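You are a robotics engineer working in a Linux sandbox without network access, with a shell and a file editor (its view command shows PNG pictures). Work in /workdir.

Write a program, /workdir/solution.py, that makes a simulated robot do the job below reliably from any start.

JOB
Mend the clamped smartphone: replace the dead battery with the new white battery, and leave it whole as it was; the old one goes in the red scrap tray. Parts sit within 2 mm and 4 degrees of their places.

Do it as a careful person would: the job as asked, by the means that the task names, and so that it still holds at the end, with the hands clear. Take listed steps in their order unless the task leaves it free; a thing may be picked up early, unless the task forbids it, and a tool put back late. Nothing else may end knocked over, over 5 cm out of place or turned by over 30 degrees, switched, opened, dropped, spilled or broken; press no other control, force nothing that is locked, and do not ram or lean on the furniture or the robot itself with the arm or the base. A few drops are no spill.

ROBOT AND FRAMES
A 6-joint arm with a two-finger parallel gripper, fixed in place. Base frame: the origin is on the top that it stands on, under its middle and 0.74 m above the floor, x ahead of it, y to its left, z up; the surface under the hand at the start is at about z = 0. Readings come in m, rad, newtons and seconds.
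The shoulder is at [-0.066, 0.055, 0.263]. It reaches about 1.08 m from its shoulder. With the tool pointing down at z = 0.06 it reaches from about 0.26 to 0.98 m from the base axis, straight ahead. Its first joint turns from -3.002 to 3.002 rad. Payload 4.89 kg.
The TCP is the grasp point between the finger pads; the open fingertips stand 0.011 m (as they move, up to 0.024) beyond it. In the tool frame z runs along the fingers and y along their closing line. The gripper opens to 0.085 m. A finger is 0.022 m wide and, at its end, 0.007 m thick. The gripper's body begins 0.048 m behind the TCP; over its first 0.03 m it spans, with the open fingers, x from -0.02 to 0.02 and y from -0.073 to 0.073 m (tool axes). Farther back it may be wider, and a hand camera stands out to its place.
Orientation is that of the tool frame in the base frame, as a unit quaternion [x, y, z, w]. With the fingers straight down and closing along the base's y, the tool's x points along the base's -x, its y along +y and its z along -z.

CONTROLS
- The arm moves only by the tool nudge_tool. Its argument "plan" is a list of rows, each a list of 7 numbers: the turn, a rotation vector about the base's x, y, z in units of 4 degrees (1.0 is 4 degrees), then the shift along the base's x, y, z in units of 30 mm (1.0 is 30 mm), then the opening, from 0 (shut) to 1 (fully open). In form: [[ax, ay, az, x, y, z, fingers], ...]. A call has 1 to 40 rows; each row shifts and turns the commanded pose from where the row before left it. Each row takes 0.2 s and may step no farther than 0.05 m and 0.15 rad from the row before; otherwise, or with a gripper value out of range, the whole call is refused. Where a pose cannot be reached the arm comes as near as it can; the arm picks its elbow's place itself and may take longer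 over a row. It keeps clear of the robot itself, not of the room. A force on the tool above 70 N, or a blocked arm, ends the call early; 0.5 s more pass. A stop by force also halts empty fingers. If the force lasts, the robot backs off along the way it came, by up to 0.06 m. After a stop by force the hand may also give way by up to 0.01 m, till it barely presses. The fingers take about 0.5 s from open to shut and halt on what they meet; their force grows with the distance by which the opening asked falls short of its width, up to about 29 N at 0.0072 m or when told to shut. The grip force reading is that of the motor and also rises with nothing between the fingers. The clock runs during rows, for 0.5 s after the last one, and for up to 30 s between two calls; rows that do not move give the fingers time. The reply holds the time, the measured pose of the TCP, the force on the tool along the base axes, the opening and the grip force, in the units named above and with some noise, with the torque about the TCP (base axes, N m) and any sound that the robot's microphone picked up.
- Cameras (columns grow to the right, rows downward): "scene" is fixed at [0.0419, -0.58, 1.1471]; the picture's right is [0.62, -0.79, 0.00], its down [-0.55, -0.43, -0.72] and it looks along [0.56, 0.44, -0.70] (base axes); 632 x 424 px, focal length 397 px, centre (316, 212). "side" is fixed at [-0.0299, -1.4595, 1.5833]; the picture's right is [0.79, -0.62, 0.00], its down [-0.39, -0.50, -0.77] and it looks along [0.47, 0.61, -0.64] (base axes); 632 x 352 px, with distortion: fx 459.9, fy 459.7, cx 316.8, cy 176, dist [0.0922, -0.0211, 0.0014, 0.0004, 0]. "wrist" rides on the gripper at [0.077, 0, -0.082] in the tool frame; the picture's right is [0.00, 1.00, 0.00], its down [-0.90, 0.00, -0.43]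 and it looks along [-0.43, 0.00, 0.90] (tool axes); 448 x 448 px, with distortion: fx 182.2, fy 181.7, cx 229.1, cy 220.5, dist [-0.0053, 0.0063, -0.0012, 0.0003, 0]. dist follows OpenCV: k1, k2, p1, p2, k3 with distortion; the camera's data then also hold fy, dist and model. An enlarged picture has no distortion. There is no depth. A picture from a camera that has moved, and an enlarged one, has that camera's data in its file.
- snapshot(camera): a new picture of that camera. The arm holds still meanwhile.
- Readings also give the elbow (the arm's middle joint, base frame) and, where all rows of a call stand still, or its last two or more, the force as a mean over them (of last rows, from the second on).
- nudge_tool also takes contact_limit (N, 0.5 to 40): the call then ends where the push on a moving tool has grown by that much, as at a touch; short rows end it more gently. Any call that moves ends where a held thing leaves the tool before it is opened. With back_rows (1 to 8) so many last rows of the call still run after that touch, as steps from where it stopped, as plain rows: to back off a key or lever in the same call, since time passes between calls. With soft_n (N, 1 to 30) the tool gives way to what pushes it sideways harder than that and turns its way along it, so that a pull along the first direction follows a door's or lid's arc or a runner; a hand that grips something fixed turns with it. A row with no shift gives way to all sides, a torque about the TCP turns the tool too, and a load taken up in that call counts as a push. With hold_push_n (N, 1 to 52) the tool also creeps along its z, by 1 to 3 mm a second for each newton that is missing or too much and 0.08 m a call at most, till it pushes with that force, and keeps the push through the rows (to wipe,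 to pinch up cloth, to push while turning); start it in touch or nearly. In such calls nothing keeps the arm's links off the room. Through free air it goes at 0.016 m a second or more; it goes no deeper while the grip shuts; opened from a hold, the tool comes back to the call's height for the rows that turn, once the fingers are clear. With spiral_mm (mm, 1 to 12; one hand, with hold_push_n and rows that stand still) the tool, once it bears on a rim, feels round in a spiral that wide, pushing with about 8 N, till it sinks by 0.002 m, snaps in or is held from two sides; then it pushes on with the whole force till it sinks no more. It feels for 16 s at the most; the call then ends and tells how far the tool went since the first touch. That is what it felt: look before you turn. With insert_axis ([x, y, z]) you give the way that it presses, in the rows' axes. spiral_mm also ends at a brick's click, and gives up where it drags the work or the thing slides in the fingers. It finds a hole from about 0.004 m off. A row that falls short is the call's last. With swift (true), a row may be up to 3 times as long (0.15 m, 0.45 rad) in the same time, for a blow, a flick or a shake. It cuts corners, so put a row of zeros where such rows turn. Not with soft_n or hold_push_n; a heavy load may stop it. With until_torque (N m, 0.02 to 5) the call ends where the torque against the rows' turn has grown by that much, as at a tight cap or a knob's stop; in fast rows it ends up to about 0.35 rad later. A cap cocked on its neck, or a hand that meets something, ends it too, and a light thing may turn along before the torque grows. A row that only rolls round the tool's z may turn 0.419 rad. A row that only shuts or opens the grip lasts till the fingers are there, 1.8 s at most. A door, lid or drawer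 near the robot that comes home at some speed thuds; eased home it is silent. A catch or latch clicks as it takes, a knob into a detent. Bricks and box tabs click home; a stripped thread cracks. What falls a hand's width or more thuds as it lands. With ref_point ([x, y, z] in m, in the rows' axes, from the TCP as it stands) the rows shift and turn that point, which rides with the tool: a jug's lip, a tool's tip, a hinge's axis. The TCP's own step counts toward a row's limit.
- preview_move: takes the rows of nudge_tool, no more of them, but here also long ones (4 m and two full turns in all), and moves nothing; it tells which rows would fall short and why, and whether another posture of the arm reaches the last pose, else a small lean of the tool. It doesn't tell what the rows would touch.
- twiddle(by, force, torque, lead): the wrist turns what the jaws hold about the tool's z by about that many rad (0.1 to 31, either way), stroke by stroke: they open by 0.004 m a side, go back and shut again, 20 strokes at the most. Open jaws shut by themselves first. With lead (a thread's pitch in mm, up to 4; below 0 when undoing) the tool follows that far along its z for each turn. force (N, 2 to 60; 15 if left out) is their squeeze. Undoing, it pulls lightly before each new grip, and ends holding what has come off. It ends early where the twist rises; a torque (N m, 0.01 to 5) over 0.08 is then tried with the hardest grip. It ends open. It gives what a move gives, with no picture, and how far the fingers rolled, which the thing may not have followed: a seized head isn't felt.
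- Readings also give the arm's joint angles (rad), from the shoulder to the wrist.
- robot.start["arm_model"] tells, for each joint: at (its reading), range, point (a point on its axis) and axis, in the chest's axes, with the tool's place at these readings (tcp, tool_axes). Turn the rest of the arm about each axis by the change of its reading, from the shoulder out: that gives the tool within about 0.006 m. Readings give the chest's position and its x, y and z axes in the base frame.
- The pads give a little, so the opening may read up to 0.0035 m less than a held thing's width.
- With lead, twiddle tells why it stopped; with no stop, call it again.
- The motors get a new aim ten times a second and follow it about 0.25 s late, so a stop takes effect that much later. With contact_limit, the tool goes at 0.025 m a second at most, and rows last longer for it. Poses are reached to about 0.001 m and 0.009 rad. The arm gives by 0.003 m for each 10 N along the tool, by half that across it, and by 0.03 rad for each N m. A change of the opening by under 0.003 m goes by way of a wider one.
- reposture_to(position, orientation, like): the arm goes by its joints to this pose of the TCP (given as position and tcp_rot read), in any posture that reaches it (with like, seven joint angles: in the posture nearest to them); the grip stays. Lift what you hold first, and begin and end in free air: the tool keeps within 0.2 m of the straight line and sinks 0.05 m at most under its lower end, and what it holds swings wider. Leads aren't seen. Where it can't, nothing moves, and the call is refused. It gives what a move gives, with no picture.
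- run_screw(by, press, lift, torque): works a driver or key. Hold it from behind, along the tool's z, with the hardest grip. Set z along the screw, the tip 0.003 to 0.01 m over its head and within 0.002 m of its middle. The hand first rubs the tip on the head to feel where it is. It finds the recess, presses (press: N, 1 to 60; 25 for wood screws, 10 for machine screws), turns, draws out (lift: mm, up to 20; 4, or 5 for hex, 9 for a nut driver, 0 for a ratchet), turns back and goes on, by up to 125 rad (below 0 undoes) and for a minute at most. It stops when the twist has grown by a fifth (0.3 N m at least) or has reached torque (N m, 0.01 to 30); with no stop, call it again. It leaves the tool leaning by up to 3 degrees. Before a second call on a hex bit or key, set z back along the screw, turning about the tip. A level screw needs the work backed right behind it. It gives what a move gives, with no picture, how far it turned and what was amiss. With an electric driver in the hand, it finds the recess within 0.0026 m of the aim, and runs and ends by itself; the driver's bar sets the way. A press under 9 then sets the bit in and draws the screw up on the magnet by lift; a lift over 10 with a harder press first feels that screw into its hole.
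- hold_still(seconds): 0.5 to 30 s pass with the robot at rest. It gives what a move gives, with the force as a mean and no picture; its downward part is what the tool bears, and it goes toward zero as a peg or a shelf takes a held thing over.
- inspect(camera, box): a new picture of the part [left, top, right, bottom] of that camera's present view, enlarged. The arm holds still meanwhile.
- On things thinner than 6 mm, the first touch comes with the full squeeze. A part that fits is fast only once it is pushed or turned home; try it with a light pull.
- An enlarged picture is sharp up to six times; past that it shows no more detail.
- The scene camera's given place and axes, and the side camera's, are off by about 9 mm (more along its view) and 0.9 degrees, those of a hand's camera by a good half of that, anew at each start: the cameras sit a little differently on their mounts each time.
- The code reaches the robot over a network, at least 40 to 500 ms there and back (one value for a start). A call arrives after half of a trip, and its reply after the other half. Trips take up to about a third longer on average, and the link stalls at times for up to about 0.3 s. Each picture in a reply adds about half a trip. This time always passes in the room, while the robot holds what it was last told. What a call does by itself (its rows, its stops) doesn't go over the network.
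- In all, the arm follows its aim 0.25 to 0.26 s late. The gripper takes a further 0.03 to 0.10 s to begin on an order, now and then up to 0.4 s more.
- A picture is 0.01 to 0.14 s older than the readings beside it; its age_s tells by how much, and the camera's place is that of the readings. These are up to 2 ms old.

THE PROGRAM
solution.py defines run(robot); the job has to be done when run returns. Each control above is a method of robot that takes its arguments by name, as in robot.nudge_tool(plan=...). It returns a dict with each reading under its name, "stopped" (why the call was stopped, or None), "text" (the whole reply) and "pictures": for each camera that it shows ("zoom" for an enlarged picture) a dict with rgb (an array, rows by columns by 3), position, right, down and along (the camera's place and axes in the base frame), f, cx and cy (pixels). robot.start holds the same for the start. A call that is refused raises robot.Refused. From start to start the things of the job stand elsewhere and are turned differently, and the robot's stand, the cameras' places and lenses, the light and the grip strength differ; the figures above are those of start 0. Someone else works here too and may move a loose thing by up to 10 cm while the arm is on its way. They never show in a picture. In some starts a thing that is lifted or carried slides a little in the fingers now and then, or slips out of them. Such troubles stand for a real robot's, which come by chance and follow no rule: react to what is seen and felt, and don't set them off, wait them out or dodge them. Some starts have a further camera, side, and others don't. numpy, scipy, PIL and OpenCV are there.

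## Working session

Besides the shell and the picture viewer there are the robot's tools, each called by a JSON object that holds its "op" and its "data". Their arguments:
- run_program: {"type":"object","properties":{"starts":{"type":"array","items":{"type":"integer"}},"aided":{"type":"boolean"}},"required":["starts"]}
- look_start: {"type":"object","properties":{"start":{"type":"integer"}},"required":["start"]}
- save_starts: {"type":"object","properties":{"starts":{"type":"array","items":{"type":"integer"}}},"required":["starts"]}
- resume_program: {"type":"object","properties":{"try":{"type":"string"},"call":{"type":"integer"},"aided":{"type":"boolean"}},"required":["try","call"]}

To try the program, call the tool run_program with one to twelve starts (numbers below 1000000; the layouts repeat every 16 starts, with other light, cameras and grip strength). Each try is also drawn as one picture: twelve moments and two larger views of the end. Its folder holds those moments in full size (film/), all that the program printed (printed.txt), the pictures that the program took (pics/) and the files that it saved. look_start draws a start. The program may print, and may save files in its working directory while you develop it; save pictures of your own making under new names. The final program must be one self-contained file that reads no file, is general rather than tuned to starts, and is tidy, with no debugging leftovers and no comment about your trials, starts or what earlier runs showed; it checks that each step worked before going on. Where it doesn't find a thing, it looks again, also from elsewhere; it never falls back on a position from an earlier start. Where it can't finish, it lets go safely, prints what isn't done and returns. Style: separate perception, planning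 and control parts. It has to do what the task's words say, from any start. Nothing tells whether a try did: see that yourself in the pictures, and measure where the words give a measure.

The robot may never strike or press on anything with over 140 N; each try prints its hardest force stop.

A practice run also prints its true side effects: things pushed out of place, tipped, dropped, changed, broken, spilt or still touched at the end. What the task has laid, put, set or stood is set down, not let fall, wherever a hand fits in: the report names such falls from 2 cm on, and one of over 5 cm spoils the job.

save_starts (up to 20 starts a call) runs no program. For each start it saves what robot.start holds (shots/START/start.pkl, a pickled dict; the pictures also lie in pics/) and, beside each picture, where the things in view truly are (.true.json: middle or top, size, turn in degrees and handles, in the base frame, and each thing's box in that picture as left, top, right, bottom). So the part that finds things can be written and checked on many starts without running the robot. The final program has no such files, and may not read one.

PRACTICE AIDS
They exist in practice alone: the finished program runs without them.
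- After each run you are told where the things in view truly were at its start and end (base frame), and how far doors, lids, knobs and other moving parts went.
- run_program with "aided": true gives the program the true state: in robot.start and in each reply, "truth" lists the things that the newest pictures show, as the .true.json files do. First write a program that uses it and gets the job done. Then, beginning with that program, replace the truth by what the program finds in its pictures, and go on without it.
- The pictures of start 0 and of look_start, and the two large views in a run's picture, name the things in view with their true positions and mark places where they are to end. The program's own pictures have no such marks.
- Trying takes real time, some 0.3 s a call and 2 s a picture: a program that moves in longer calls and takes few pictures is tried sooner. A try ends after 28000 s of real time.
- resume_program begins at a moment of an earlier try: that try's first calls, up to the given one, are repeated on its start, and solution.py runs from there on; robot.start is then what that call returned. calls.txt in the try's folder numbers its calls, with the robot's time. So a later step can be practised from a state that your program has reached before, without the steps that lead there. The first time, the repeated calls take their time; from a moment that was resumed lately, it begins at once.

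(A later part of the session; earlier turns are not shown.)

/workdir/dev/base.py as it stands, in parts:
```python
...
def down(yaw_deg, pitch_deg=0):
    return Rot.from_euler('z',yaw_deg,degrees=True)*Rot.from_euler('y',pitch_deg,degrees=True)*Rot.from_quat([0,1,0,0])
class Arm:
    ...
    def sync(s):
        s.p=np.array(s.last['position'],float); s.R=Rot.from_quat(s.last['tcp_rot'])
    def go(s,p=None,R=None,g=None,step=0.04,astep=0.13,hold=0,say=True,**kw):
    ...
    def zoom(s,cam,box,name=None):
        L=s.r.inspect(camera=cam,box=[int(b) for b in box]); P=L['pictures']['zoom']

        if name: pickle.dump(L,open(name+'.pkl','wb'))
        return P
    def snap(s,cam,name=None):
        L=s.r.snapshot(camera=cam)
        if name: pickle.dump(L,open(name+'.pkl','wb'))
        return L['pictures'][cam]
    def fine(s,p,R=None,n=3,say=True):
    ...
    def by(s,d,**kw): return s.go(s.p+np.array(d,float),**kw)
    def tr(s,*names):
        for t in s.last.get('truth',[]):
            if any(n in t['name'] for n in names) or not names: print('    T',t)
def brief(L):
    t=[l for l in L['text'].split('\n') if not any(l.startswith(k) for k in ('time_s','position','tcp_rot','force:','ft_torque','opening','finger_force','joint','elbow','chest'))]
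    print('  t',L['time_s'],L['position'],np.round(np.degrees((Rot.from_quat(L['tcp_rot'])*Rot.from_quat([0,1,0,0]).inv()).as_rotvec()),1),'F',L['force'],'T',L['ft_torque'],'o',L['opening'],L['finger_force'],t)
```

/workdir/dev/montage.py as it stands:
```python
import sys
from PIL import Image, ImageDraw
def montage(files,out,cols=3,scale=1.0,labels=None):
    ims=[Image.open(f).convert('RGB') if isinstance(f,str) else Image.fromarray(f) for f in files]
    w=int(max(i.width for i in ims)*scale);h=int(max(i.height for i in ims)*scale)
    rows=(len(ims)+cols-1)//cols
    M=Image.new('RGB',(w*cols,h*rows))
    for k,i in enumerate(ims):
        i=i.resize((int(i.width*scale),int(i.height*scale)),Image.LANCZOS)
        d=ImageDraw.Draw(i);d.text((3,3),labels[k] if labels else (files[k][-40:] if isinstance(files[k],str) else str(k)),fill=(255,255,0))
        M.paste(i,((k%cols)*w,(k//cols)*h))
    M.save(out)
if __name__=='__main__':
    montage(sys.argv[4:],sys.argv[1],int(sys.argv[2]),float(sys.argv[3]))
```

View /workdir/dev/m1.png

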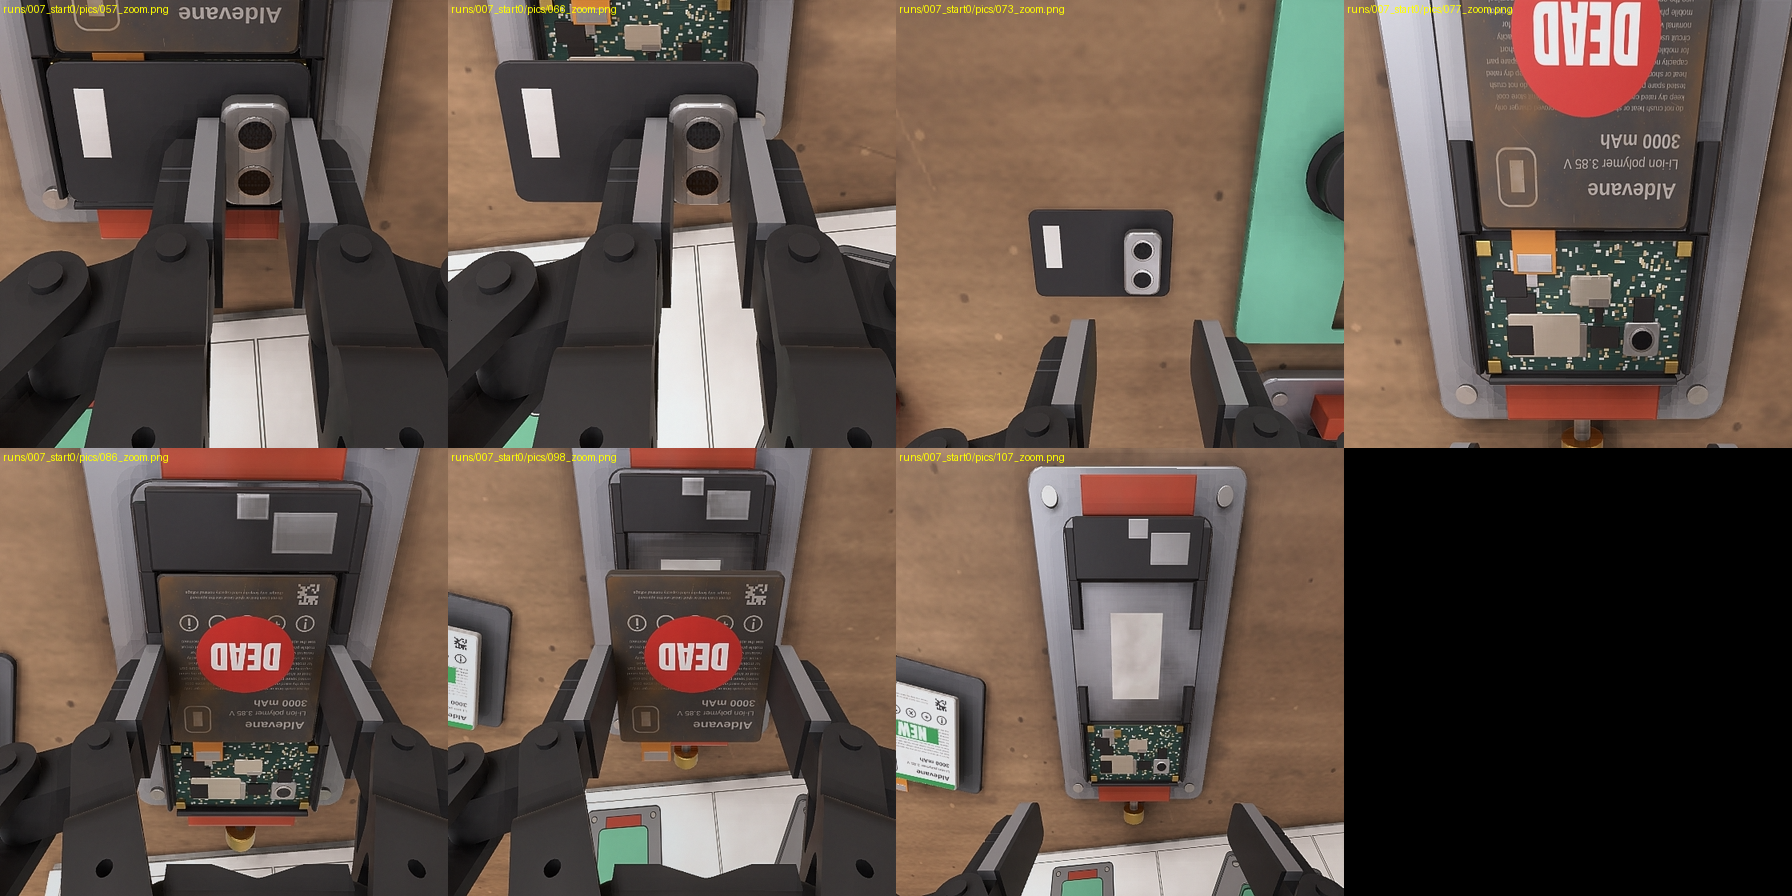

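```bash
cd /workdir; tail -1 runs/007_start0/calls.txt; cat > dev/e6.py <<'E'
def seat(a,n=8,d=0.0007):
    brief(a.by([0,0,-0.012],step=0.001,contact_limit=2.5,say=False))
    for i in range(n):
        L=a.by([0,0,-d],hold=2,say=False); brief(L)
        if L['force'][2]>16: break
def run(robot):
    a=Arm(robot)
    a.go([0.555,0.32,0.07],down(74,0),g=0.07/0.085,say=False)
    a.zoom('wrist',[104,100,344,340],'n0')
    a.fine([0.555,0.32,0.0352],say=False)
    brief(a.go(g=0,hold=3,say=False))
    a.by([0,0,0.04],step=0.02,say=False)
    a.zoom('wrist',[104,140,344,380],'g0')
    a.go([0.404,0.269,0.075],down(90),say=False)
    a.fine([0.404,0.269,0.054],down(90),say=False); a.tr('white')
    seat(a)
    a.zoom('wrist',[104,140,344,380],'g1'); a.tr('white')
    brief(a.go(g=0.066/0.085,hold=2,say=False))
    a.by([0,0,0.04],step=0.02,say=False)
    print('PLATE')
    a.go([0.5189,0.1205,0.08],g=0.03/0.085,say=False)
    a.fine([0.5189,0.1205,0.0262],say=False)
    brief(a.go(g=0,hold=3,say=False))
    a.by([0,0,0.05],step=0.02,say=False)
    a.go([0.3855,0.331,0.075],say=False)
    a.fine([0.3855,0.331,0.060],say=False); a.tr('plate')
    seat(a)
    a.zoom('wrist',[144,200,304,360],'g2'); a.tr('plate')
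    brief(a.go(g=0.03/0.085,hold=2,say=False))
    a.by([0,0,0.04],step=0.02,say=False)
    a.zoom('wrist',[104,100,344,340],'g3')
    print('COVER')
    a.go([0.4385,0.0787,0.09],g=0.05/0.085,say=False)
    a.fine([0.4385,0.0787,0.0337],say=False)
    brief(a.go(g=0,hold=3,say=False))
    a.by([0,0,0.05],step=0.02,say=False)
    a.go([0.404,0.272,0.085],say=False)
    a.fine([0.404,0.272,0.069],say=False); a.tr('cover')
    seat(a)
    brief(a.go(g=0.05/0.085,hold=2,say=False))
    a.by([0,0,0.04],step=0.02,say=False)
    a.go([0.404,0.33,0.10],down(90),g=1,say=False)
    a.zoom('wrist',[64,0,384,320],'o2')
E
cat dev/base.py dev/e6.py > solution.py
```

```text
86 119.5 s inspect
```

{"op": "resume_program", "data": {"try": "runs/007_start0", "call": 86, "aided": true}}

```text
start 0: the program ran to its end; ended at 215 s after 75 calls; force stops 0; side effects: none; picture: runs/008_start0/film.png
truly, at the start (base frame, m): white battery middle [0.557, 0.326, 0.017], turned -16.0 degrees; camera cover plate middle [0.404, 0.328, 0.032], turned 0.0 degrees; green back cover middle [0.404, 0.28, 0.036], turned 0.0 degrees; red scrap tray top [0.73, 0.222, 0.003], turned -32.0 degrees; leaflet middle [0.304, 0.515, 0.133], turned 8.0 degrees; amber tape roll middle [-0.016, 0.575, 0.01], turned 0.0 degrees
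truly, at the end (base frame, m): white battery middle [0.553, 0.328, 0.017], turned -19.0 degrees; camera cover plate middle [0.404, 0.328, 0.032], turned 0.0 degrees; green back cover middle [0.404, 0.28, 0.036], turned 0.0 degrees; dead battery middle [0.732, 0.226, 0.007], turned -32.0 degrees; red scrap tray top [0.73, 0.222, 0.003], turned -32.0 degrees; battery rest middle [0.555, 0.32, 0.007], turned -16.0 degrees; leaflet middle [0.304, 0.515, 0.133], turned 8.0 degrees; red scrap tray middle [0.73, 0.222, 0.012], turned -32.0 degrees
 14.13]']
  t 178.8 [0.386, 0.3305, 0.0549] [-0.3 -0.1 89.6] F [-1.1, -4.8, 14.9] T [-0.09, -0.02, 0.01] o 0.0148 28.6 ['mean force: [-0.96, -5.18, 13.98]']
    T {'name': 'camera cover plate', 'centre': [0.404, 0.328, 0.032], 'size': [0.061, 0.041, 0.007], 'yaw': 0.0, 'tilt': 0, 'foot_top_z': [0.029, 0.036]}
  t 180.9 [0.3859, 0.3305, 0.0549] [-0.1 -0.1 89.6] F [0.7, -0.4, 0.1] T [-0.03, -0.04, 0.02] o 0.0297 0.1 ['mean force: [0.1, 0.04, 0.08]', 'heard: pop']
COVER
  t 190.7 [0.4389, 0.079, 0.0344] [-0.1 -0.1 89.6] F [0.2, -0.8, -0.1] T [0.01, 0.02, -0.02] o 0.0307 28.7 ['mean force: [-0.05, 0.18, -0.04]']
    T {'name': 'camera cover plate', 'centre': [0.404, 0.328, 0.032], 'size': [0.061, 0.041, 0.007], 'yaw': 0.0, 'tilt': 0, 'foot_top_z': [0.029, 0.036]}
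    T {'name': 'green back cover', 'centre': [0.403, 0.28, 0.045], 'size': [0.072, 0.148, 0.022], 'yaw': 0.0, 'tilt': 0, 'foot_top_z': [0.034, 0.056]}
  t 200.4 [0.4038, 0.2716, 0.0596] [-0.1 -0.1 89.6] F [-1.1, -2.0, -0.9] T [0.0, -0.01, 0.01] o 0.0307 29.2 ['heard: snap', "stopped in row 8: the force on the tool changed by as much as was asked; the commanded pose now lies on the row's line, as far along as the tool got"]
  t 201.7 [0.4039, 0.2716, 0.0596] [-0.3 -0.1 89.6] F [-3.2, -3.1, 0.1] T [-0.01, -0.02, -0.01] o 0.0307 28.4 ['mean force: [-3.25, -2.8, 0.39]']
  t 203.0 [0.4039, 0.2716, 0.0596] [-0.3 -0.1 89.6] F [-3.4, -2.6, 0.5] T [-0.06, -0.01, -0.01] o 0.0307 29.2 ['mean force: [-3.54, -2.55, 0.71]']
  t 204.3 [0.4039, 0.2716, 0.0596] [-0.3 -0.1 89.6] F [-3.6, -2.5, 1.5] T [-0.04, 0.0, -0.02] o 0.0307 28.6 ['mean force: [-3.72, -3.29, 0.68]']
  t 205.6 [0.4039, 0.2716, 0.0596] [-0.3 -0.1 89.6] F [-4.2, -3.0, 3.0] T [-0.03, 0.0, 0.02] o 0.0307 28.9 ['mean force: [-4.47, -3.13, 3.35]']
  t 206.9 [0.4039, 0.2717, 0.0596] [-0.3 -0.1 89.6] F [-4.2, -3.8, 7.0] T [-0.07, 0.01, -0.04] o 0.0307 28.7 ['mean force: [-5.03, -3.39, 5.75]']
  t 208.2 [0.4039, 0.2717, 0.0596] [-0.3 -0.1 89.6] F [-5.6, -3.2, 6.8] T [-0.09, 0.04, -0.01] o 0.0307 28.9 ['mean force: [-4.84, -3.37, 6.09]']
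  t 209.5 [0.4039, 0.2717, 0.0596] [-0.3 -0.1 89.6] F [-5.3, -3.3, 8.6] T [-0.07, 0.07, 0.0] o 0.0307 28.0 ['mean force: [-5.76, -3.68, 9.22]']
  t 210.8 [0.4039, 0.2717, 0.0596] [-0.3 -0.1 89.6] F [-6.6, -4.2, 9.5] T [-0.05, 0.04, 0.0] o 0.0307 28.6 ['mean force: [-5.86, -3.93, 9.22]']
  t 212.7 [0.4038, 0.2716, 0.0595] [-0.3 -0.1 89.6] F [0.1, -0.3, 0.1] T [0.01, 0.01, 0.03] o 0.0499 0.1 ['mean force: [-0.4, -0.07, 0.11]']
```

```bash
cd /workdir; head -36 runs/008_start0/printed.txt | sed 's/"stopped in row.*got"/STOP/' | cut -c1-190; python3 dev/montage.py dev/m1.png 3 1.0 $(ls runs/008_start0/pics/*zoom.png | tail -6)
```

```text
  t 126.8 [0.5544, 0.3201, 0.035] [ 0.   0.2 73.9] F [-0.4, 0.4, -0.6] T [0.01, -0.03, 0.02] o 0.0557 29.3 ['mean force: [0.18, -0.18, -0.03]']
    T {'name': 'white battery', 'centre': [0.553, 0.328, 0.017], 'size': [0.055, 0.084, 0.005], 'yaw': -19.0, 'tilt': 0, 'foot_top_z': [0.014, 0.019]}
  t 136.8 [0.4051, 0.2694, 0.049] [ 0.   0.  89.6] F [-1.0, -0.2, 0.7] T [0.01, -0.02, 0.0] o 0.0001 16.9 [STOP]
  t 138.1 [0.4044, 0.2687, 0.0488] [ 0.   0.  89.6] F [-0.5, -0.7, 0.2] T [0.01, 0.0, 0.02] o 0.0001 16.7 ['mean force: [0.25, 0.02, 0.15]']
  t 139.3 [0.4042, 0.2691, 0.0488] [-0.1 -0.1 89.6] F [-0.4, -1.0, 2.5] T [-0.03, 0.0, -0.03] o 0.0001 16.7 ['mean force: [0.53, -1.35, 2.87]']
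  t 140.6 [0.4042, 0.2696, 0.0489] [ 0.1  0.1 89.6] F [-3.0, -1.7, 6.7] T [-0.06, 0.05, 0.01] o 0.0001 16.4 ['mean force: [-2.68, -2.01, 6.57]']
  t 141.9 [0.4042, 0.2696, 0.0489] [ 0.1  0.1 89.6] F [-2.3, -2.9, 6.7] T [-0.03, 0.04, 0.01] o 0.0001 16.0 ['mean force: [-2.66, -1.88, 6.92]']
  t 143.2 [0.4042, 0.2696, 0.0489] [ 0.   0.  89.6] F [-3.1, 0.4, 8.6] T [-0.06, 0.02, 0.01] o 0.0001 16.2 ['mean force: [-2.33, -1.07, 8.9]']
  t 144.5 [0.4042, 0.2696, 0.0489] [ 0.   0.  89.6] F [-3.4, -0.5, 11.3] T [-0.04, 0.05, -0.03] o 0.0001 16.9 ['mean force: [-2.56, -1.25, 11.92]']
  t 145.8 [0.4043, 0.2697, 0.0489] [ 0.1  0.1 89.6] F [-5.2, -3.1, 16.1] T [-0.04, 0.11, 0.01] o 0.0001 16.5 ['mean force: [-5.57, -3.24, 15.64]']
    T {'name': 'white battery', 'centre': [0.553, 0.328, 0.017], 'size': [0.055, 0.084, 0.005], 'yaw': -19.0, 'tilt': 0, 'foot_top_z': [0.014, 0.019]}
  t 148.7 [0.4041, 0.2697, 0.0489] [ 0.   0.  89.6] F [-0.4, -0.2, 0.8] T [-0.03, 0.0, 0.04] o 0.0658 0.0 ['mean force: [-0.12, -0.04, 0.44]']
PLATE
  t 157.8 [0.5184, 0.1201, 0.0259] [ 0.   0.  89.6] F [0.3, -0.3, 0.4] T [0.02, 0.0, -0.04] o 0.0148 29.0 ['mean force: [0.07, -0.01, 0.15]']
    T {'name': 'camera cover plate', 'centre': [0.403, 0.328, 0.037], 'size': [0.061, 0.041, 0.007], 'yaw': 0.0, 'tilt': 1, 'foot_top_z': [0.033, 0.041]}
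  t 168.3 [0.3855, 0.3311, 0.0559] [-0.1 -0.1 89.6] F [-0.3, -0.9, 0.3] T [0.01, -0.03, -0.02] o 0.0148 28.6 [STOP]
  t 169.6 [0.3858, 0.3307, 0.0551] [-0.3 -0.1 89.6] F [2.7, -2.8, 0.3] T [0.01, -0.05, -0.03] o 0.0148 28.7 ['mean force: [1.79, -2.24, 0.17]', 'heard: snap']
  t 170.9 [0.386, 0.3305, 0.055] [-0.3 -0.1 89.6] F [1.5, -4.1, 2.2] T [-0.03, -0.06, -0.02] o 0.0148 29.0 ['mean force: [1.65, -3.7, 2.48]']
  t 172.2 [0.386, 0.3305, 0.055] [-0.3 -0.1 89.6] F [-1.7, -5.8, 6.5] T [-0.07, -0.06, -0.02] o 0.0148 28.9 ['mean force: [-1.42, -5.37, 6.08]']
  t 173.5 [0.386, 0.3305, 0.0549] [-0.3 -0.1 89.6] F [0.8, -3.7, 7.8] T [-0.06, -0.01, -0.02] o 0.0148 29.0 ['mean force: [0.56, -4.02, 8.78]']
  t 174.8 [0.386, 0.3305, 0.0549] [-0.3 -0.1 89.6] F [0.0, -4.4, 10.1] T [-0.06, -0.03, -0.04] o 0.0148 28.5 ['mean force: [-0.04, -4.2, 8.68]']
  t 176.1 [0.386, 0.3305, 0.0549] [-0.3 -0.1 89.6] F [0.1, -3.0, 8.2] T [-0.06, -0.05, 0.03] o 0.0148 28.4 ['mean force: [0.07, -4.36, 8.39]']
  t 177.4 [0.386, 0.3305, 0.0549] [-0.3 -0.1 89.6] F [-0.4, -5.2, 14.4] T [-0.09, -0.04, 0.0] o 0.0148 28.6 ['mean force: [-0.94, -4.87, 14.13]']
  t 178.8 [0.386, 0.3305, 0.0549] [-0.3 -0.1 89.6] F [-1.1, -4.8, 14.9] T [-0.09, -0.02, 0.01] o 0.0148 28.6 ['mean force: [-0.96, -5.18, 13.98]']
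    T {'name': 'camera cover plate', 'centre': [0.404, 0.328, 0.032], 'size': [0.061, 0.041, 0.007], 'yaw': 0.0, 'tilt': 0, 'foot_top_z': [0.029, 0.036]}
  t 180.9 [0.3859, 0.3305, 0.0549] [-0.1 -0.1 89.6] F [0.7, -0.4, 0.1] T [-0.03, -0.04, 0.02] o 0.0297 0.1 ['mean force: [0.1, 0.04, 0.08]', 'heard: pop']
COVER
  t 190.7 [0.4389, 0.079, 0.0344] [-0.1 -0.1 89.6] F [0.2, -0.8, -0.1] T [0.01, 0.02, -0.02] o 0.0307 28.7 ['mean force: [-0.05, 0.18, -0.04]']
    T {'name': 'camera cover plate', 'centre': [0.404, 0.328, 0.032], 'size': [0.061, 0.041, 0.007], 'yaw': 0.0, 'tilt': 0, 'foot_top_z': [0.029, 0.036]}
    T {'name': 'green back cover', 'centre': [0.403, 0.28, 0.045], 'size': [0.072, 0.148, 0.022], 'yaw': 0.0, 'tilt': 0, 'foot_top_z': [0.034, 0.056]}
  t 200.4 [0.4038, 0.2716, 0.0596] [-0.1 -0.1 89.6] F [-1.1, -2.0, -0.9] T [0.0, -0.01, 0.01] o 0.0307 29.2 ['heard: snap', STOP]
  t 201.7 [0.4039, 0.2716, 0.0596] [-0.3 -0.1 89.6] F [-3.2, -3.1, 0.1] T [-0.01, -0.02, -0.01] o 0.0307 28.4 ['mean force: [-3.25, -2.8, 0.39]']
  t 203.0 [0.4039, 0.2716, 0.0596] [-0.3 -0.1 89.6] F [-3.4, -2.6, 0.5] T [-0.06, -0.01, -0.01] o 0.0307 29.2 ['mean force: [-3.54, -2.55, 0.71]']
  t 204.3 [0.4039, 0.2716, 0.0596] [-0.3 -0.1 89.6] F [-3.6, -2.5, 1.5] T [-0.04, 0.0, -0.02] o 0.0307 28.6 ['mean force: [-3.72, -3.29, 0.68]']
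  t 205.6 [0.4039, 0.2716, 0.0596] [-0.3 -0.1 89.6] F [-4.2, -3.0, 3.0] T [-0.03, 0.0, 0.02] o 0.0307 28.9 ['mean force: [-4.47, -3.13, 3.35]']
  t 206.9 [0.4039, 0.2717, 0.0596] [-0.3 -0.1 89.6] F [-4.2, -3.8, 7.0] T [-0.07, 0.01, -0.04] o 0.0307 28.7 ['mean force: [-5.03, -3.39, 5.75]']
```

View /workdir/dev/m1.png

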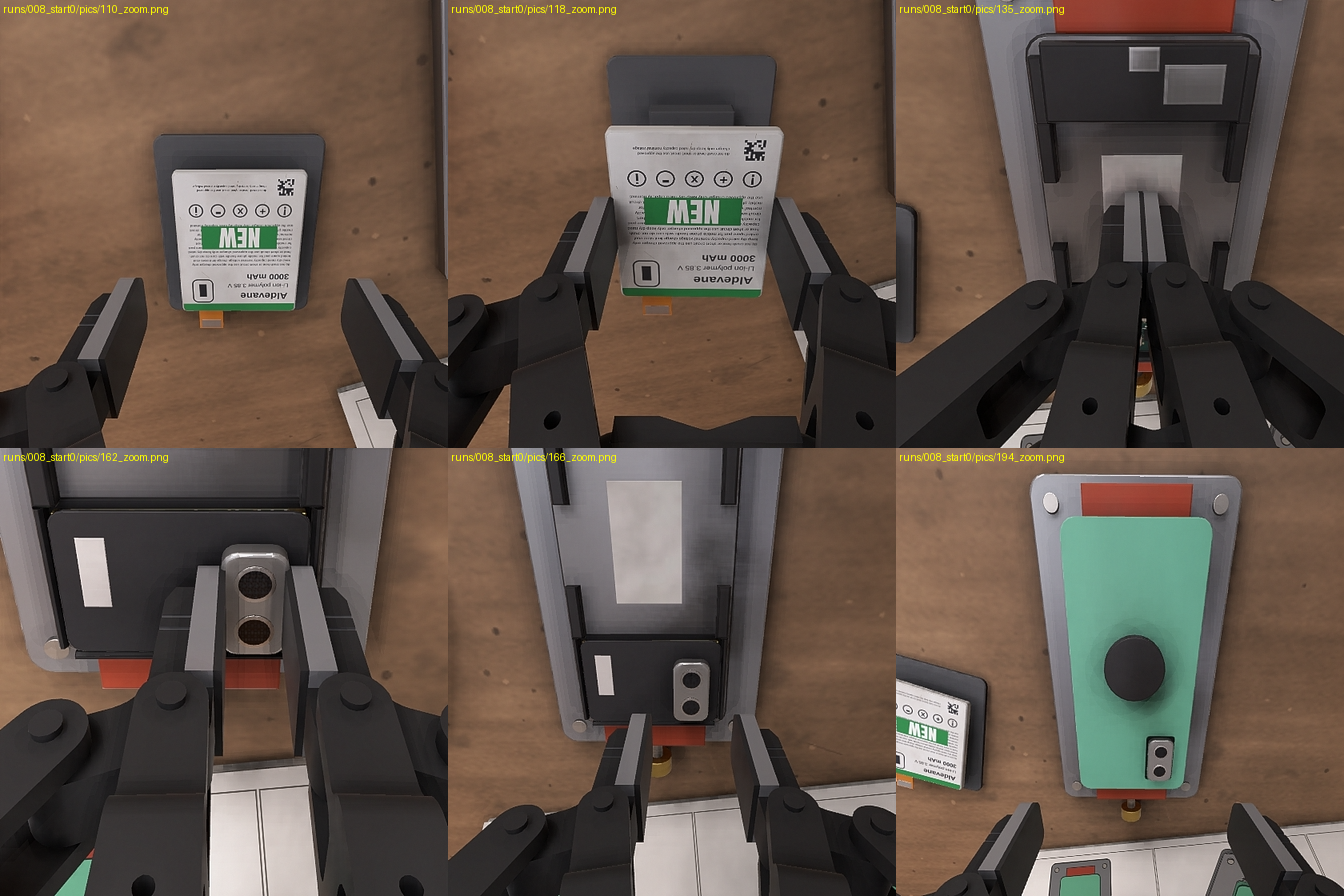

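```bash
cd /workdir; sed -i "s/t=\[l for l in L\['text'\]/t=[l.replace('the force on the tool changed by as much as was asked','touch').split('; the commanded')[0] for l in L['text']/" dev/base.py; cat > dev/e7.py <<'E'
def seat(a,n=8,d=0.0007,lim=8):
    brief(a.by([0,0,-0.012],step=0.001,contact_limit=2.5,say=False))
    for i in range(n):
        L=a.by([0,0,-d],hold=2,say=False); brief(L)
        if L['force'][2]>lim: break
def run(robot):
    a=Arm(robot)
    a.go([0.555,0.32,0.07],down(74,0),g=0.07/0.085,say=False)
    a.zoom('wrist',[104,100,344,340],'n0')
    a.fine([0.555,0.32,0.0352],say=False)
    brief(a.go(g=0,hold=3,say=False))
    brief(a.by([0,0,0.04],step=0.02,say=False))
    a.zoom('wrist',[104,140,344,380],'g0')
    L=a.go([0.404,0.269,0.075],down(90),say=False); brief(L); print(L['stopped'])
    a.last=robot.hold_still(seconds=0.5); brief(a.last); a.tr('white')
    if a.last['opening']<0.05:
        a.go([0.555,0.32,0.08],down(74,0),g=0.07/0.085,say=False); a.snap('wrist'); a.last=robot.hold_still(seconds=0.5)
        t=[t for t in a.last['truth'] if 'white' in t['name']][0]; print(t)
        y=np.radians(t['yaw']); c=np.array(t['centre'][:2])-0.006*np.array([-np.sin(y),np.cos(y)])
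        a.go([*c,0.06],down(90+t['yaw']),say=False)
        a.fine([*c,0.0352],say=False)
        brief(a.go(g=0,hold=3,say=False))
        brief(a.by([0,0,0.04],step=0.02,say=False))
        brief(a.go([0.404,0.269,0.075],down(90),say=False))
    a.fine([0.404,0.269,0.054],down(90),say=False); a.tr('white')
    a.zoom('wrist',[104,140,344,380],'g1')
    seat(a)
    a.zoom('wrist',[104,140,344,380],'g2'); a.tr('white')
    a.sync(); brief(a.go(hold=2,say=False))
    brief(a.go(g=0.066/0.085,hold=2,say=False))
    brief(a.by([0,0,0.04],step=0.02,say=False))
    a.zoom('wrist',[104,100,344,340],'g3')
E
cat dev/base.py dev/e7.py > solution.py
```

```text
(no output)
```

{"op": "resume_program", "data": {"try": "runs/007_start0", "call": 86, "aided": true}}

```text
start 0: the program ran to its end; ended at 171 s after 39 calls; force stops 2, the hardest at 70 N; side effects: none; picture: runs/009_start0/film.png
truly, at the start (base frame, m): white battery middle [0.557, 0.326, 0.017], turned -16.0 degrees; camera cover plate middle [0.404, 0.328, 0.032], turned 0.0 degrees; green back cover middle [0.404, 0.28, 0.036], turned 0.0 degrees; red scrap tray top [0.73, 0.222, 0.003], turned -32.0 degrees; leaflet middle [0.304, 0.515, 0.133], turned 8.0 degrees; amber tape roll middle [-0.016, 0.575, 0.01], turned 0.0 degrees
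truly, at the end (base frame, m): white battery middle [0.404, 0.275, 0.029], turned 0.0 degrees; camera cover plate middle [0.538, 0.117, 0.004], turned 0.0 degrees; green back cover middle [0.439, 0.087, 0.011], turned 0.0 degrees; dead battery middle [0.732, 0.226, 0.007], turned -32.0 degrees; red scrap tray top [0.73, 0.222, 0.003], turned -32.0 degrees; battery rest middle [0.555, 0.32, 0.007], turned -16.0 degrees; leaflet middle [0.304, 0.515, 0.133], turned 8.0 degrees; red scrap tray middle [0.73, 0.222, 0.012], turned -32.0 degrees
 hardest at 70 N']
  t 149.4 [0.4231, 0.2688, 0.0459] [ 0.1  0.1 88.8] F [0.5, 0.0, 1.1] T [0.03, 0.08, 0.01] o 0.0558 28.0 ['stops so far: 2, the hardest at 70 N', 'stopped in row 2: the force on the tool passed its limit at 70 N (the readings are from after the stop)']
  t 150.3 [0.4034, 0.2686, 0.0737] [ 0.  -0.5 89.8] F [1.0, 0.2, -0.6] T [-0.02, 0.0, -0.02] o 0.0558 28.4 ['stops so far: 2, the hardest at 70 N']
    T {'name': 'white battery', 'centre': [0.403, 0.275, 0.041], 'size': [0.055, 0.084, 0.005], 'yaw': 0.0, 'tilt': 8, 'foot_top_z': [0.035, 0.048]}
  t 158.0 [0.4036, 0.2684, 0.0451] [ 0.3 -0.3 89.8] F [-0.3, -0.6, 0.5] T [0.01, 0.01, 0.01] o 0.0558 28.7 ['stops so far: 2, the hardest at 70 N', 'stopped in row 12: touch']
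  t 159.3 [0.4041, 0.268, 0.0451] [ 0.3 -0.3 89.8] F [0.1, 1.0, 2.5] T [-0.02, -0.03, 0.02] o 0.0558 28.1 ['mean force: [-1.19, 0.81, 2.39]', 'stops so far: 2, the hardest at 70 N']
  t 160.6 [0.4041, 0.268, 0.0451] [ 0.3 -0.3 89.8] F [-0.2, -0.7, -0.8] T [0.02, -0.02, -0.04] o 0.0558 28.1 ['mean force: [-0.25, -0.05, 0.16]', 'stops so far: 2, the hardest at 70 N']
  t 161.9 [0.4038, 0.2685, 0.045] [ 0.1 -0.1 89.8] F [1.0, -0.4, 2.6] T [-0.06, 0.01, 0.0] o 0.0558 28.1 ['mean force: [0.75, -1.5, 2.9]', 'stops so far: 2, the hardest at 70 N']
  t 163.2 [0.4038, 0.2685, 0.045] [ 0.1 -0.1 89.8] F [-1.4, -0.5, 5.6] T [-0.09, 0.02, 0.0] o 0.0558 28.7 ['mean force: [-0.89, -0.38, 5.58]', 'stops so far: 2, the hardest at 70 N']
  t 164.4 [0.4038, 0.2685, 0.045] [ 0.1 -0.1 89.8] F [-2.2, -0.9, 7.8] T [-0.12, 0.02, 0.03] o 0.0558 28.1 ['mean force: [-2.01, -0.91, 8.84]', 'stops so far: 2, the hardest at 70 N']
  t 165.7 [0.4038, 0.2685, 0.045] [ 0.1 -0.1 89.8] F [-1.2, 0.4, 10.7] T [-0.12, 0.07, 0.01] o 0.0558 28.0 ['mean force: [-0.28, 1.28, 10.9]', 'stops so far: 2, the hardest at 70 N']
    T {'name': 'white battery', 'centre': [0.404, 0.275, 0.032], 'size': [0.055, 0.084, 0.005], 'yaw': 0.0, 'tilt': 8, 'foot_top_z': [0.025, 0.038]}
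  t 167.3 [0.4038, 0.2685, 0.045] [ 0.1 -0.1 89.8] F [0.0, 1.6, 10.4] T [-0.12, 0.07, 0.05] o 0.0558 28.5 ['mean force: [-0.38, 1.19, 11.02]', 'stops so far: 2, the hardest at 70 N']
  t 169.2 [0.4037, 0.2685, 0.045] [ 0.3 -0.3 89.8] F [0.3, -0.5, -0.2] T [0.0, -0.01, 0.0] o 0.066 0.1 ['mean force: [-0.12, -0.27, 0.26]', 'stops so far: 2, the hardest at 70 N']
  t 170.3 [0.4036, 0.2673, 0.0819] [ 0.3 -0.3 89.8] F [-1.0, 0.3, -0.3] T [-0.03, 0.0, 0.01] o 0.066 0.0 ['stops so far: 2, the hardest at 70 N']
```

```bash
cd /workdir; head -12 runs/009_start0/printed.txt | cut -c1-260; python3 dev/montage.py dev/m1.png 3 0.8 $(ls runs/009_start0/pics/*zoom.png | tail -3)
```

```text
  t 126.9 [0.5543, 0.32, 0.0348] [ 0.   0.4 73.9] F [0.2, 0.3, 1.2] T [0.01, -0.04, -0.03] o 0.0553 28.4 ['mean force: [-0.09, 0.08, -0.02]']
  t 128.2 [0.5559, 0.3209, 0.0751] [ 0.   0.4 73.9] F [-0.2, -0.1, -0.9] T [-0.02, 0.05, 0.01] o 0.0553 28.7 []
  t 130.5 [0.3999, 0.2643, 0.0751] [-0.1  0.  89.8] F [0.5, 0.4, 0.1] T [0.01, 0.01, 0.0] o 0.0001 23.5 ['stopped in row 5: the held thing left the tool']
stopped in row 5: the held thing left the tool; the commanded pose is now the measured one
  t 131.6 [0.4001, 0.2644, 0.0751] [-0.1  0.1 89.8] F [0.0, 0.5, 1.1] T [-0.02, 0.03, 0.03] o 0.0001 23.2 ['mean force: [0.1, -0.2, 0.13]']
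    T {'name': 'white battery', 'centre': [0.421, 0.274, 0.031], 'size': [0.055, 0.084, 0.005], 'yaw': -1.0, 'tilt': 7, 'foot_top_z': [0.025, 0.037]}
{'name': 'white battery', 'centre': [0.421, 0.274, 0.031], 'size': [0.055, 0.084, 0.005], 'yaw': -1.0, 'tilt': 7, 'foot_top_z': [0.025, 0.037]}
  t 148.4 [0.4127, 0.2675, 0.0428] [ 1.5  1.7 89. ] F [-34.2, -11.3, 49.8] T [-0.14, 2.29, 0.43] o 0.0584 29.0 ['mean force: [-31.96, -12.59, 48.47]', 'stops so far: 1, the hardest at 70 N']
  t 149.4 [0.4231, 0.2688, 0.0459] [ 0.1  0.1 88.8] F [0.5, 0.0, 1.1] T [0.03, 0.08, 0.01] o 0.0558 28.0 ['stops so far: 2, the hardest at 70 N', 'stopped in row 2: the force on the tool passed its limit at 70 N (the readings are from after the stop)']
  t 150.3 [0.4034, 0.2686, 0.0737] [ 0.  -0.5 89.8] F [1.0, 0.2, -0.6] T [-0.02, 0.0, -0.02] o 0.0558 28.4 ['stops so far: 2, the hardest at 70 N']
    T {'name': 'white battery', 'centre': [0.403, 0.275, 0.041], 'size': [0.055, 0.084, 0.005], 'yaw': 0.0, 'tilt': 8, 'foot_top_z': [0.035, 0.048]}
  t 158.0 [0.4036, 0.2684, 0.0451] [ 0.3 -0.3 89.8] F [-0.3, -0.6, 0.5] T [0.01, 0.01, 0.01] o 0.0558 28.7 ['stops so far: 2, the hardest at 70 N', 'stopped in row 12: touch']
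```

View /workdir/dev/m1.png

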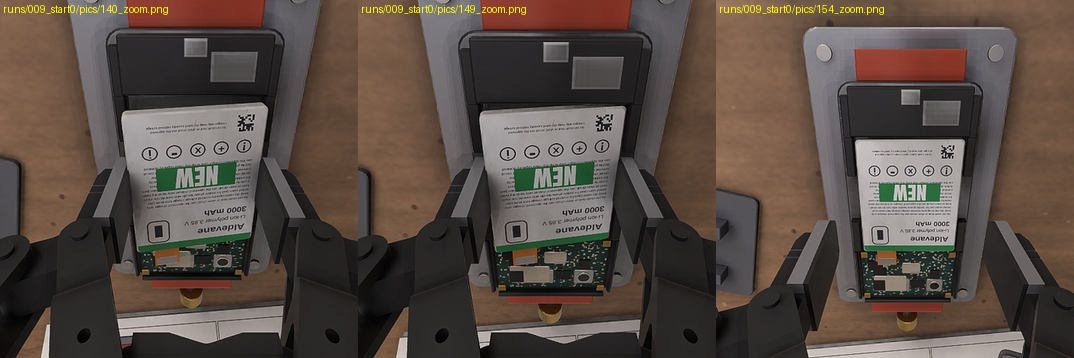

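```bash
cd /workdir; tail -1 runs/009_start0/calls.txt; sed -i "s/('time_s','position',/('stops so','time_s','position',/" dev/base.py; cat > dev/e8.py <<'E'
def seat(a,n=8,d=0.0007,lim=8):
    brief(a.by([0,0,-0.012],step=0.001,contact_limit=2.5,say=False))
    for i in range(n):
        L=a.by([0,0,-d],hold=2,say=False); brief(L)
        if L['force'][2]>lim: break
def run(robot):
    a=Arm(robot)
    a.go([0.404,0.269,0.065],down(90),g=0.02/0.085,hold=2,say=False)
    seat(a,12,0.001,20); a.tr('white')
    brief(a.by([0,0,0.02],step=0.004,say=False))
    print('regrip test')
    a.go([0.404,0.269,0.065],g=0.066/0.085,hold=2,say=False)
    a.fine([0.404,0.269,0.046],say=False)
    for w in (0.061,0.058,0.055,0.05,0.0):
        brief(a.go(g=w/0.085,hold=2,say=False))
    print('push again')
    for i in range(4): brief(a.by([0,0,-0.001],hold=2,say=False))
    print('pull')
    for i in range(8): brief(a.by([0,0,0.001],hold=2,say=False))
    print('push again')
    for i in range(7): brief(a.by([0,0,-0.001],hold=2,say=False))
    a.sync(); brief(a.go(hold=2,say=False))
    brief(a.go(g=0.066/0.085,hold=2,say=False)); a.tr('white')
E
cat dev/base.py dev/e8.py > solution.py
```

```text
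125 170.5 s inspect
```

{"op": "resume_program", "data": {"try": "runs/009_start0", "call": 125, "aided": true}}

```text
start 0: the program ran to its end; ended at 228 s after 43 calls; force stops 0; side effects: none; picture: runs/010_start0/film.png
truly, at the start (base frame, m): white battery middle [0.557, 0.326, 0.017], turned -16.0 degrees; camera cover plate middle [0.404, 0.328, 0.032], turned 0.0 degrees; green back cover middle [0.404, 0.28, 0.036], turned 0.0 degrees; red scrap tray top [0.73, 0.222, 0.003], turned -32.0 degrees; leaflet middle [0.304, 0.515, 0.133], turned 8.0 degrees; amber tape roll middle [-0.016, 0.575, 0.01], turned 0.0 degrees
truly, at the end (base frame, m): white battery middle [0.403, 0.273, 0.03], turned 0.0 degrees; camera cover plate middle [0.538, 0.117, 0.004], turned 0.0 degrees; green back cover middle [0.439, 0.087, 0.011], turned 0.0 degrees; dead battery middle [0.732, 0.226, 0.007], turned -32.0 degrees; red scrap tray top [0.73, 0.222, 0.003], turned -32.0 degrees; battery rest middle [0.555, 0.32, 0.007], turned -16.0 degrees; leaflet middle [0.304, 0.515, 0.133], turned 8.0 degrees; red scrap tray middle [0.73, 0.222, 0.012], turned -32.0 degrees
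, 0.0] o 0.0552 28.4 ['mean force: [0.25, 1.53, 8.09]']
  t 207.3 [0.404, 0.2697, 0.0455] [-0.1  0.  90. ] F [-0.9, -0.1, 6.2] T [0.02, 0.03, 0.0] o 0.0552 27.9 ['mean force: [-0.8, -0.43, 5.86]']
  t 208.6 [0.4035, 0.2693, 0.0456] [-0.1  0.  90. ] F [-0.2, 0.5, 2.3] T [0.02, 0.02, 0.01] o 0.0552 28.6 ['mean force: [0.25, 0.38, 3.17]']
  t 209.9 [0.4039, 0.2707, 0.0455] [-0.1  0.  90. ] F [1.3, 0.8, -0.4] T [0.04, -0.04, 0.02] o 0.0552 27.8 ['mean force: [0.07, 0.56, -0.18]']
  t 211.2 [0.404, 0.2706, 0.0466] [-0.1  0.  90. ] F [-0.1, -0.5, -1.5] T [0.03, -0.02, -0.03] o 0.0552 27.9 ['mean force: [-0.1, 0.08, -0.7]']
  t 212.5 [0.4038, 0.2708, 0.0474] [-0.1  0.  90. ] F [0.1, 0.0, -0.8] T [-0.01, 0.03, 0.02] o 0.0552 27.6 ['mean force: [-0.14, -0.12, -0.41]']
  t 213.8 [0.4039, 0.2707, 0.0486] [-0.1  0.  90. ] F [-1.0, -0.2, -0.7] T [0.02, -0.01, -0.04] o 0.0552 27.6 ['mean force: [0.06, -0.18, -0.58]']
  t 215.1 [0.4037, 0.2707, 0.0493] [-0.1  0.  90. ] F [0.4, -0.5, -1.0] T [0.01, 0.01, 0.01] o 0.0552 28.3 ['mean force: [-0.08, 0.0, -0.31]']
push again
  t 216.4 [0.4031, 0.27, 0.0493] [-0.1  0.  90. ] F [0.6, 0.3, -0.2] T [-0.04, 0.02, 0.0] o 0.0552 27.9 ['mean force: [-0.2, -0.08, -0.56]']
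  t 217.6 [0.4031, 0.2701, 0.0482] [-0.1  0.  90. ] F [0.5, -0.1, -0.6] T [-0.03, -0.01, 0.0] o 0.0552 28.1 ['mean force: [0.25, 0.12, -0.56]']
  t 218.9 [0.4033, 0.2701, 0.047] [-0.1  0.  90. ] F [0.4, 0.5, -0.7] T [0.06, -0.03, -0.02] o 0.0552 28.1 ['mean force: [0.54, -0.03, -0.55]']
  t 220.2 [0.4033, 0.2697, 0.0462] [-0.1  0.  90. ] F [-0.3, -0.1, -0.9] T [0.04, -0.03, 0.03] o 0.0552 27.8 ['mean force: [-0.18, -0.04, -0.53]']
  t 221.5 [0.403, 0.2692, 0.0459] [-0.1  0.  90. ] F [0.2, 0.0, 1.9] T [0.0, 0.04, 0.02] o 0.0552 27.7 ['mean force: [0.56, 0.19, 2.74]']
  t 222.8 [0.403, 0.2692, 0.0459] [-0.1  0.  90. ] F [0.4, 1.3, 4.6] T [-0.02, -0.01, 0.0] o 0.0552 28.6 ['mean force: [1.08, 1.4, 5.33]']
  t 224.1 [0.4031, 0.2692, 0.0459] [-0.1  0.  90. ] F [-1.0, 0.3, 5.4] T [0.0, -0.01, -0.04] o 0.0552 28.4 ['mean force: [-1.1, -0.35, 5.93]']
  t 225.4 [0.4032, 0.2693, 0.0458] [-0.1  0.  90. ] F [-0.6, -1.0, 6.1] T [0.0, 0.03, -0.02] o 0.0552 28.2 ['mean force: [-0.74, -0.31, 5.84]']
  t 227.7 [0.4031, 0.2693, 0.0458] [-0.1  0.  90. ] F [0.6, 0.6, 0.6] T [-0.02, 0.02, -0.01] o 0.0665 0.1 ['mean force: [0.0, 0.09, -0.11]']
    T {'name': 'white battery', 'centre': [0.403, 0.273, 0.03], 'size': [0.055, 0.084, 0.005], 'yaw': 0.0, 'tilt': 4, 'foot_top_z': [0.025, 0.035]}
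```

```bash
cd /workdir; cat runs/010_start0/printed.txt | cut -c1-200 | head -32
```

```text
  t 173.2 [0.4039, 0.2698, 0.0577] [-0.3  0.1 90. ] F [0.6, 0.6, 0.8] T [-0.01, -0.02, 0.0] o 0.02 0.0 ['stopped in row 9: touch']
  t 174.5 [0.404, 0.2699, 0.0576] [-0.3  0.1 90. ] F [-0.2, -0.4, 5.6] T [-0.06, 0.02, 0.01] o 0.02 0.1 ['mean force: [-0.6, 0.02, 5.55]']
  t 175.8 [0.4041, 0.2699, 0.0576] [-0.3  0.1 90. ] F [-1.2, 0.5, 6.0] T [-0.03, 0.07, 0.01] o 0.02 0.0 ['mean force: [-0.82, 0.16, 5.81]']
  t 177.1 [0.4042, 0.27, 0.0576] [-0.4  0.1 90. ] F [-1.0, 0.4, 9.0] T [-0.11, 0.02, -0.01] o 0.02 0.4 ['mean force: [-2.44, -0.2, 8.76]']
  t 178.4 [0.4043, 0.2698, 0.0576] [-0.1  0.  90. ] F [-2.1, 2.8, 11.5] T [-0.07, 0.08, 0.0] o 0.02 0.2 ['mean force: [-1.68, 3.31, 11.04]']
  t 179.7 [0.4046, 0.2699, 0.0575] [-0.3  0.1 90. ] F [-2.9, 0.2, 10.5] T [-0.11, 0.1, 0.03] o 0.02 0.4 ['mean force: [-2.64, -0.18, 11.11]']
  t 181.0 [0.405, 0.27, 0.0574] [-0.3  0.4 90. ] F [-3.3, 0.0, 17.9] T [-0.18, 0.15, -0.07] o 0.0207 1.8 ['mean force: [-3.51, -0.67, 16.98]']
  t 182.3 [0.405, 0.27, 0.0574] [-0.4  0.1 90. ] F [-2.0, 1.4, 17.0] T [-0.13, 0.13, -0.03] o 0.0204 1.2 ['mean force: [-2.16, 1.22, 16.78]']
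  t 183.6 [0.4052, 0.2699, 0.0574] [-0.4  0.1 90. ] F [-1.5, 0.7, 18.4] T [-0.19, 0.13, -0.02] o 0.0204 0.9 ['mean force: [-2.08, 1.18, 19.13]']
  t 184.9 [0.4054, 0.2699, 0.0573] [-0.4  0.3 90. ] F [-2.7, 0.6, 22.2] T [-0.23, 0.17, -0.02] o 0.0207 1.9 ['mean force: [-2.9, 0.99, 21.79]']
    T {'name': 'white battery', 'centre': [0.404, 0.272, 0.03], 'size': [0.055, 0.084, 0.005], 'yaw': 0.0, 'tilt': 4, 'foot_top_z': [0.025, 0.035]}
  t 186.8 [0.4035, 0.2688, 0.0682] [-0.1  0.  90. ] F [-0.2, 0.5, 0.4] T [-0.02, 0.0, 0.03] o 0.0199 0.1 []
regrip test
  t 194.2 [0.4037, 0.2689, 0.0456] [-0.1  0.  90. ] F [0.9, 0.3, 0.6] T [0.01, 0.0, -0.01] o 0.0616 0.0 ['mean force: [0.16, -0.09, 0.24]']
  t 195.5 [0.4037, 0.2689, 0.0456] [-0.1  0.  90. ] F [-0.1, 0.2, 1.3] T [-0.02, -0.01, 0.03] o 0.0583 0.0 ['mean force: [-0.12, -0.17, -0.13]']
  t 196.8 [0.4046, 0.2681, 0.0456] [-0.1  0.  90. ] F [1.0, -0.5, 0.1] T [-0.01, -0.02, -0.02] o 0.0555 0.1 ['mean force: [0.11, -0.01, 0.01]']
  t 198.3 [0.4045, 0.2681, 0.0457] [-0.1  0.  90. ] F [0.2, 0.1, 0.8] T [-0.02, -0.02, -0.01] o 0.0552 16.4 ['mean force: [0.15, 0.06, 0.44]']
  t 199.6 [0.4045, 0.2681, 0.0457] [-0.1  0.  90. ] F [-0.3, 0.8, 0.0] T [0.01, -0.01, -0.01] o 0.0552 27.9 ['mean force: [0.21, 0.03, 0.57]']
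push again
  t 200.8 [0.4039, 0.2689, 0.0456] [-0.1  0.  90. ] F [0.7, -0.6, 2.5] T [0.02, 0.0, 0.0] o 0.0552 28.0 ['mean force: [0.59, -0.59, 2.92]']
  t 202.1 [0.404, 0.269, 0.0456] [-0.1  0.  90. ] F [-0.8, -0.5, 5.5] T [0.0, 0.0, -0.02] o 0.0552 28.5 ['mean force: [-1.27, -0.39, 5.5]']
  t 203.4 [0.4039, 0.2696, 0.0455] [-0.1  0.  90. ] F [0.5, -2.3, 8.0] T [0.04, 0.02, 0.01] o 0.0552 28.0 ['mean force: [0.32, -2.31, 8.54]']
  t 204.7 [0.4039, 0.2697, 0.0455] [-0.3 -0.1 90. ] F [-0.2, 1.5, 11.1] T [-0.03, 0.05, 0.01] o 0.0552 28.4 ['mean force: [-0.4, 1.19, 11.01]']
pull
  t 206.0 [0.4039, 0.2696, 0.0455] [-0.1  0.  90. ] F [-0.6, 1.2, 8.4] T [-0.02, 0.07, 0.0] o 0.0552 28.4 ['mean force: [0.25, 1.53, 8.09]']
  t 207.3 [0.404, 0.2697, 0.0455] [-0.1  0.  90. ] F [-0.9, -0.1, 6.2] T [0.02, 0.03, 0.0] o 0.0552 27.9 ['mean force: [-0.8, -0.43, 5.86]']
  t 208.6 [0.4035, 0.2693, 0.0456] [-0.1  0.  90. ] F [-0.2, 0.5, 2.3] T [0.02, 0.02, 0.01] o 0.0552 28.6 ['mean force: [0.25, 0.38, 3.17]']
  t 209.9 [0.4039, 0.2707, 0.0455] [-0.1  0.  90. ] F [1.3, 0.8, -0.4] T [0.04, -0.04, 0.02] o 0.0552 27.8 ['mean force: [0.07, 0.56, -0.18]']
  t 211.2 [0.404, 0.2706, 0.0466] [-0.1  0.  90. ] F [-0.1, -0.5, -1.5] T [0.03, -0.02, -0.03] o 0.0552 27.9 ['mean force: [-0.1, 0.08, -0.7]']
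  t 212.5 [0.4038, 0.2708, 0.0474] [-0.1  0.  90. ] F [0.1, 0.0, -0.8] T [-0.01, 0.03, 0.02] o 0.0552 27.6 ['mean force: [-0.14, -0.12, -0.41]']
  t 213.8 [0.4039, 0.2707, 0.0486] [-0.1  0.  90. ] F [-1.0, -0.2, -0.7] T [0.02, -0.01, -0.04] o 0.0552 27.6 ['mean force: [0.06, -0.18, -0.58]']
  t 215.1 [0.4037, 0.2707, 0.0493] [-0.1  0.  90. ] F [0.4, -0.5, -1.0] T [0.01, 0.01, 0.01] o 0.0552 28.3 ['mean force: [-0.08, 0.0, -0.31]']
```

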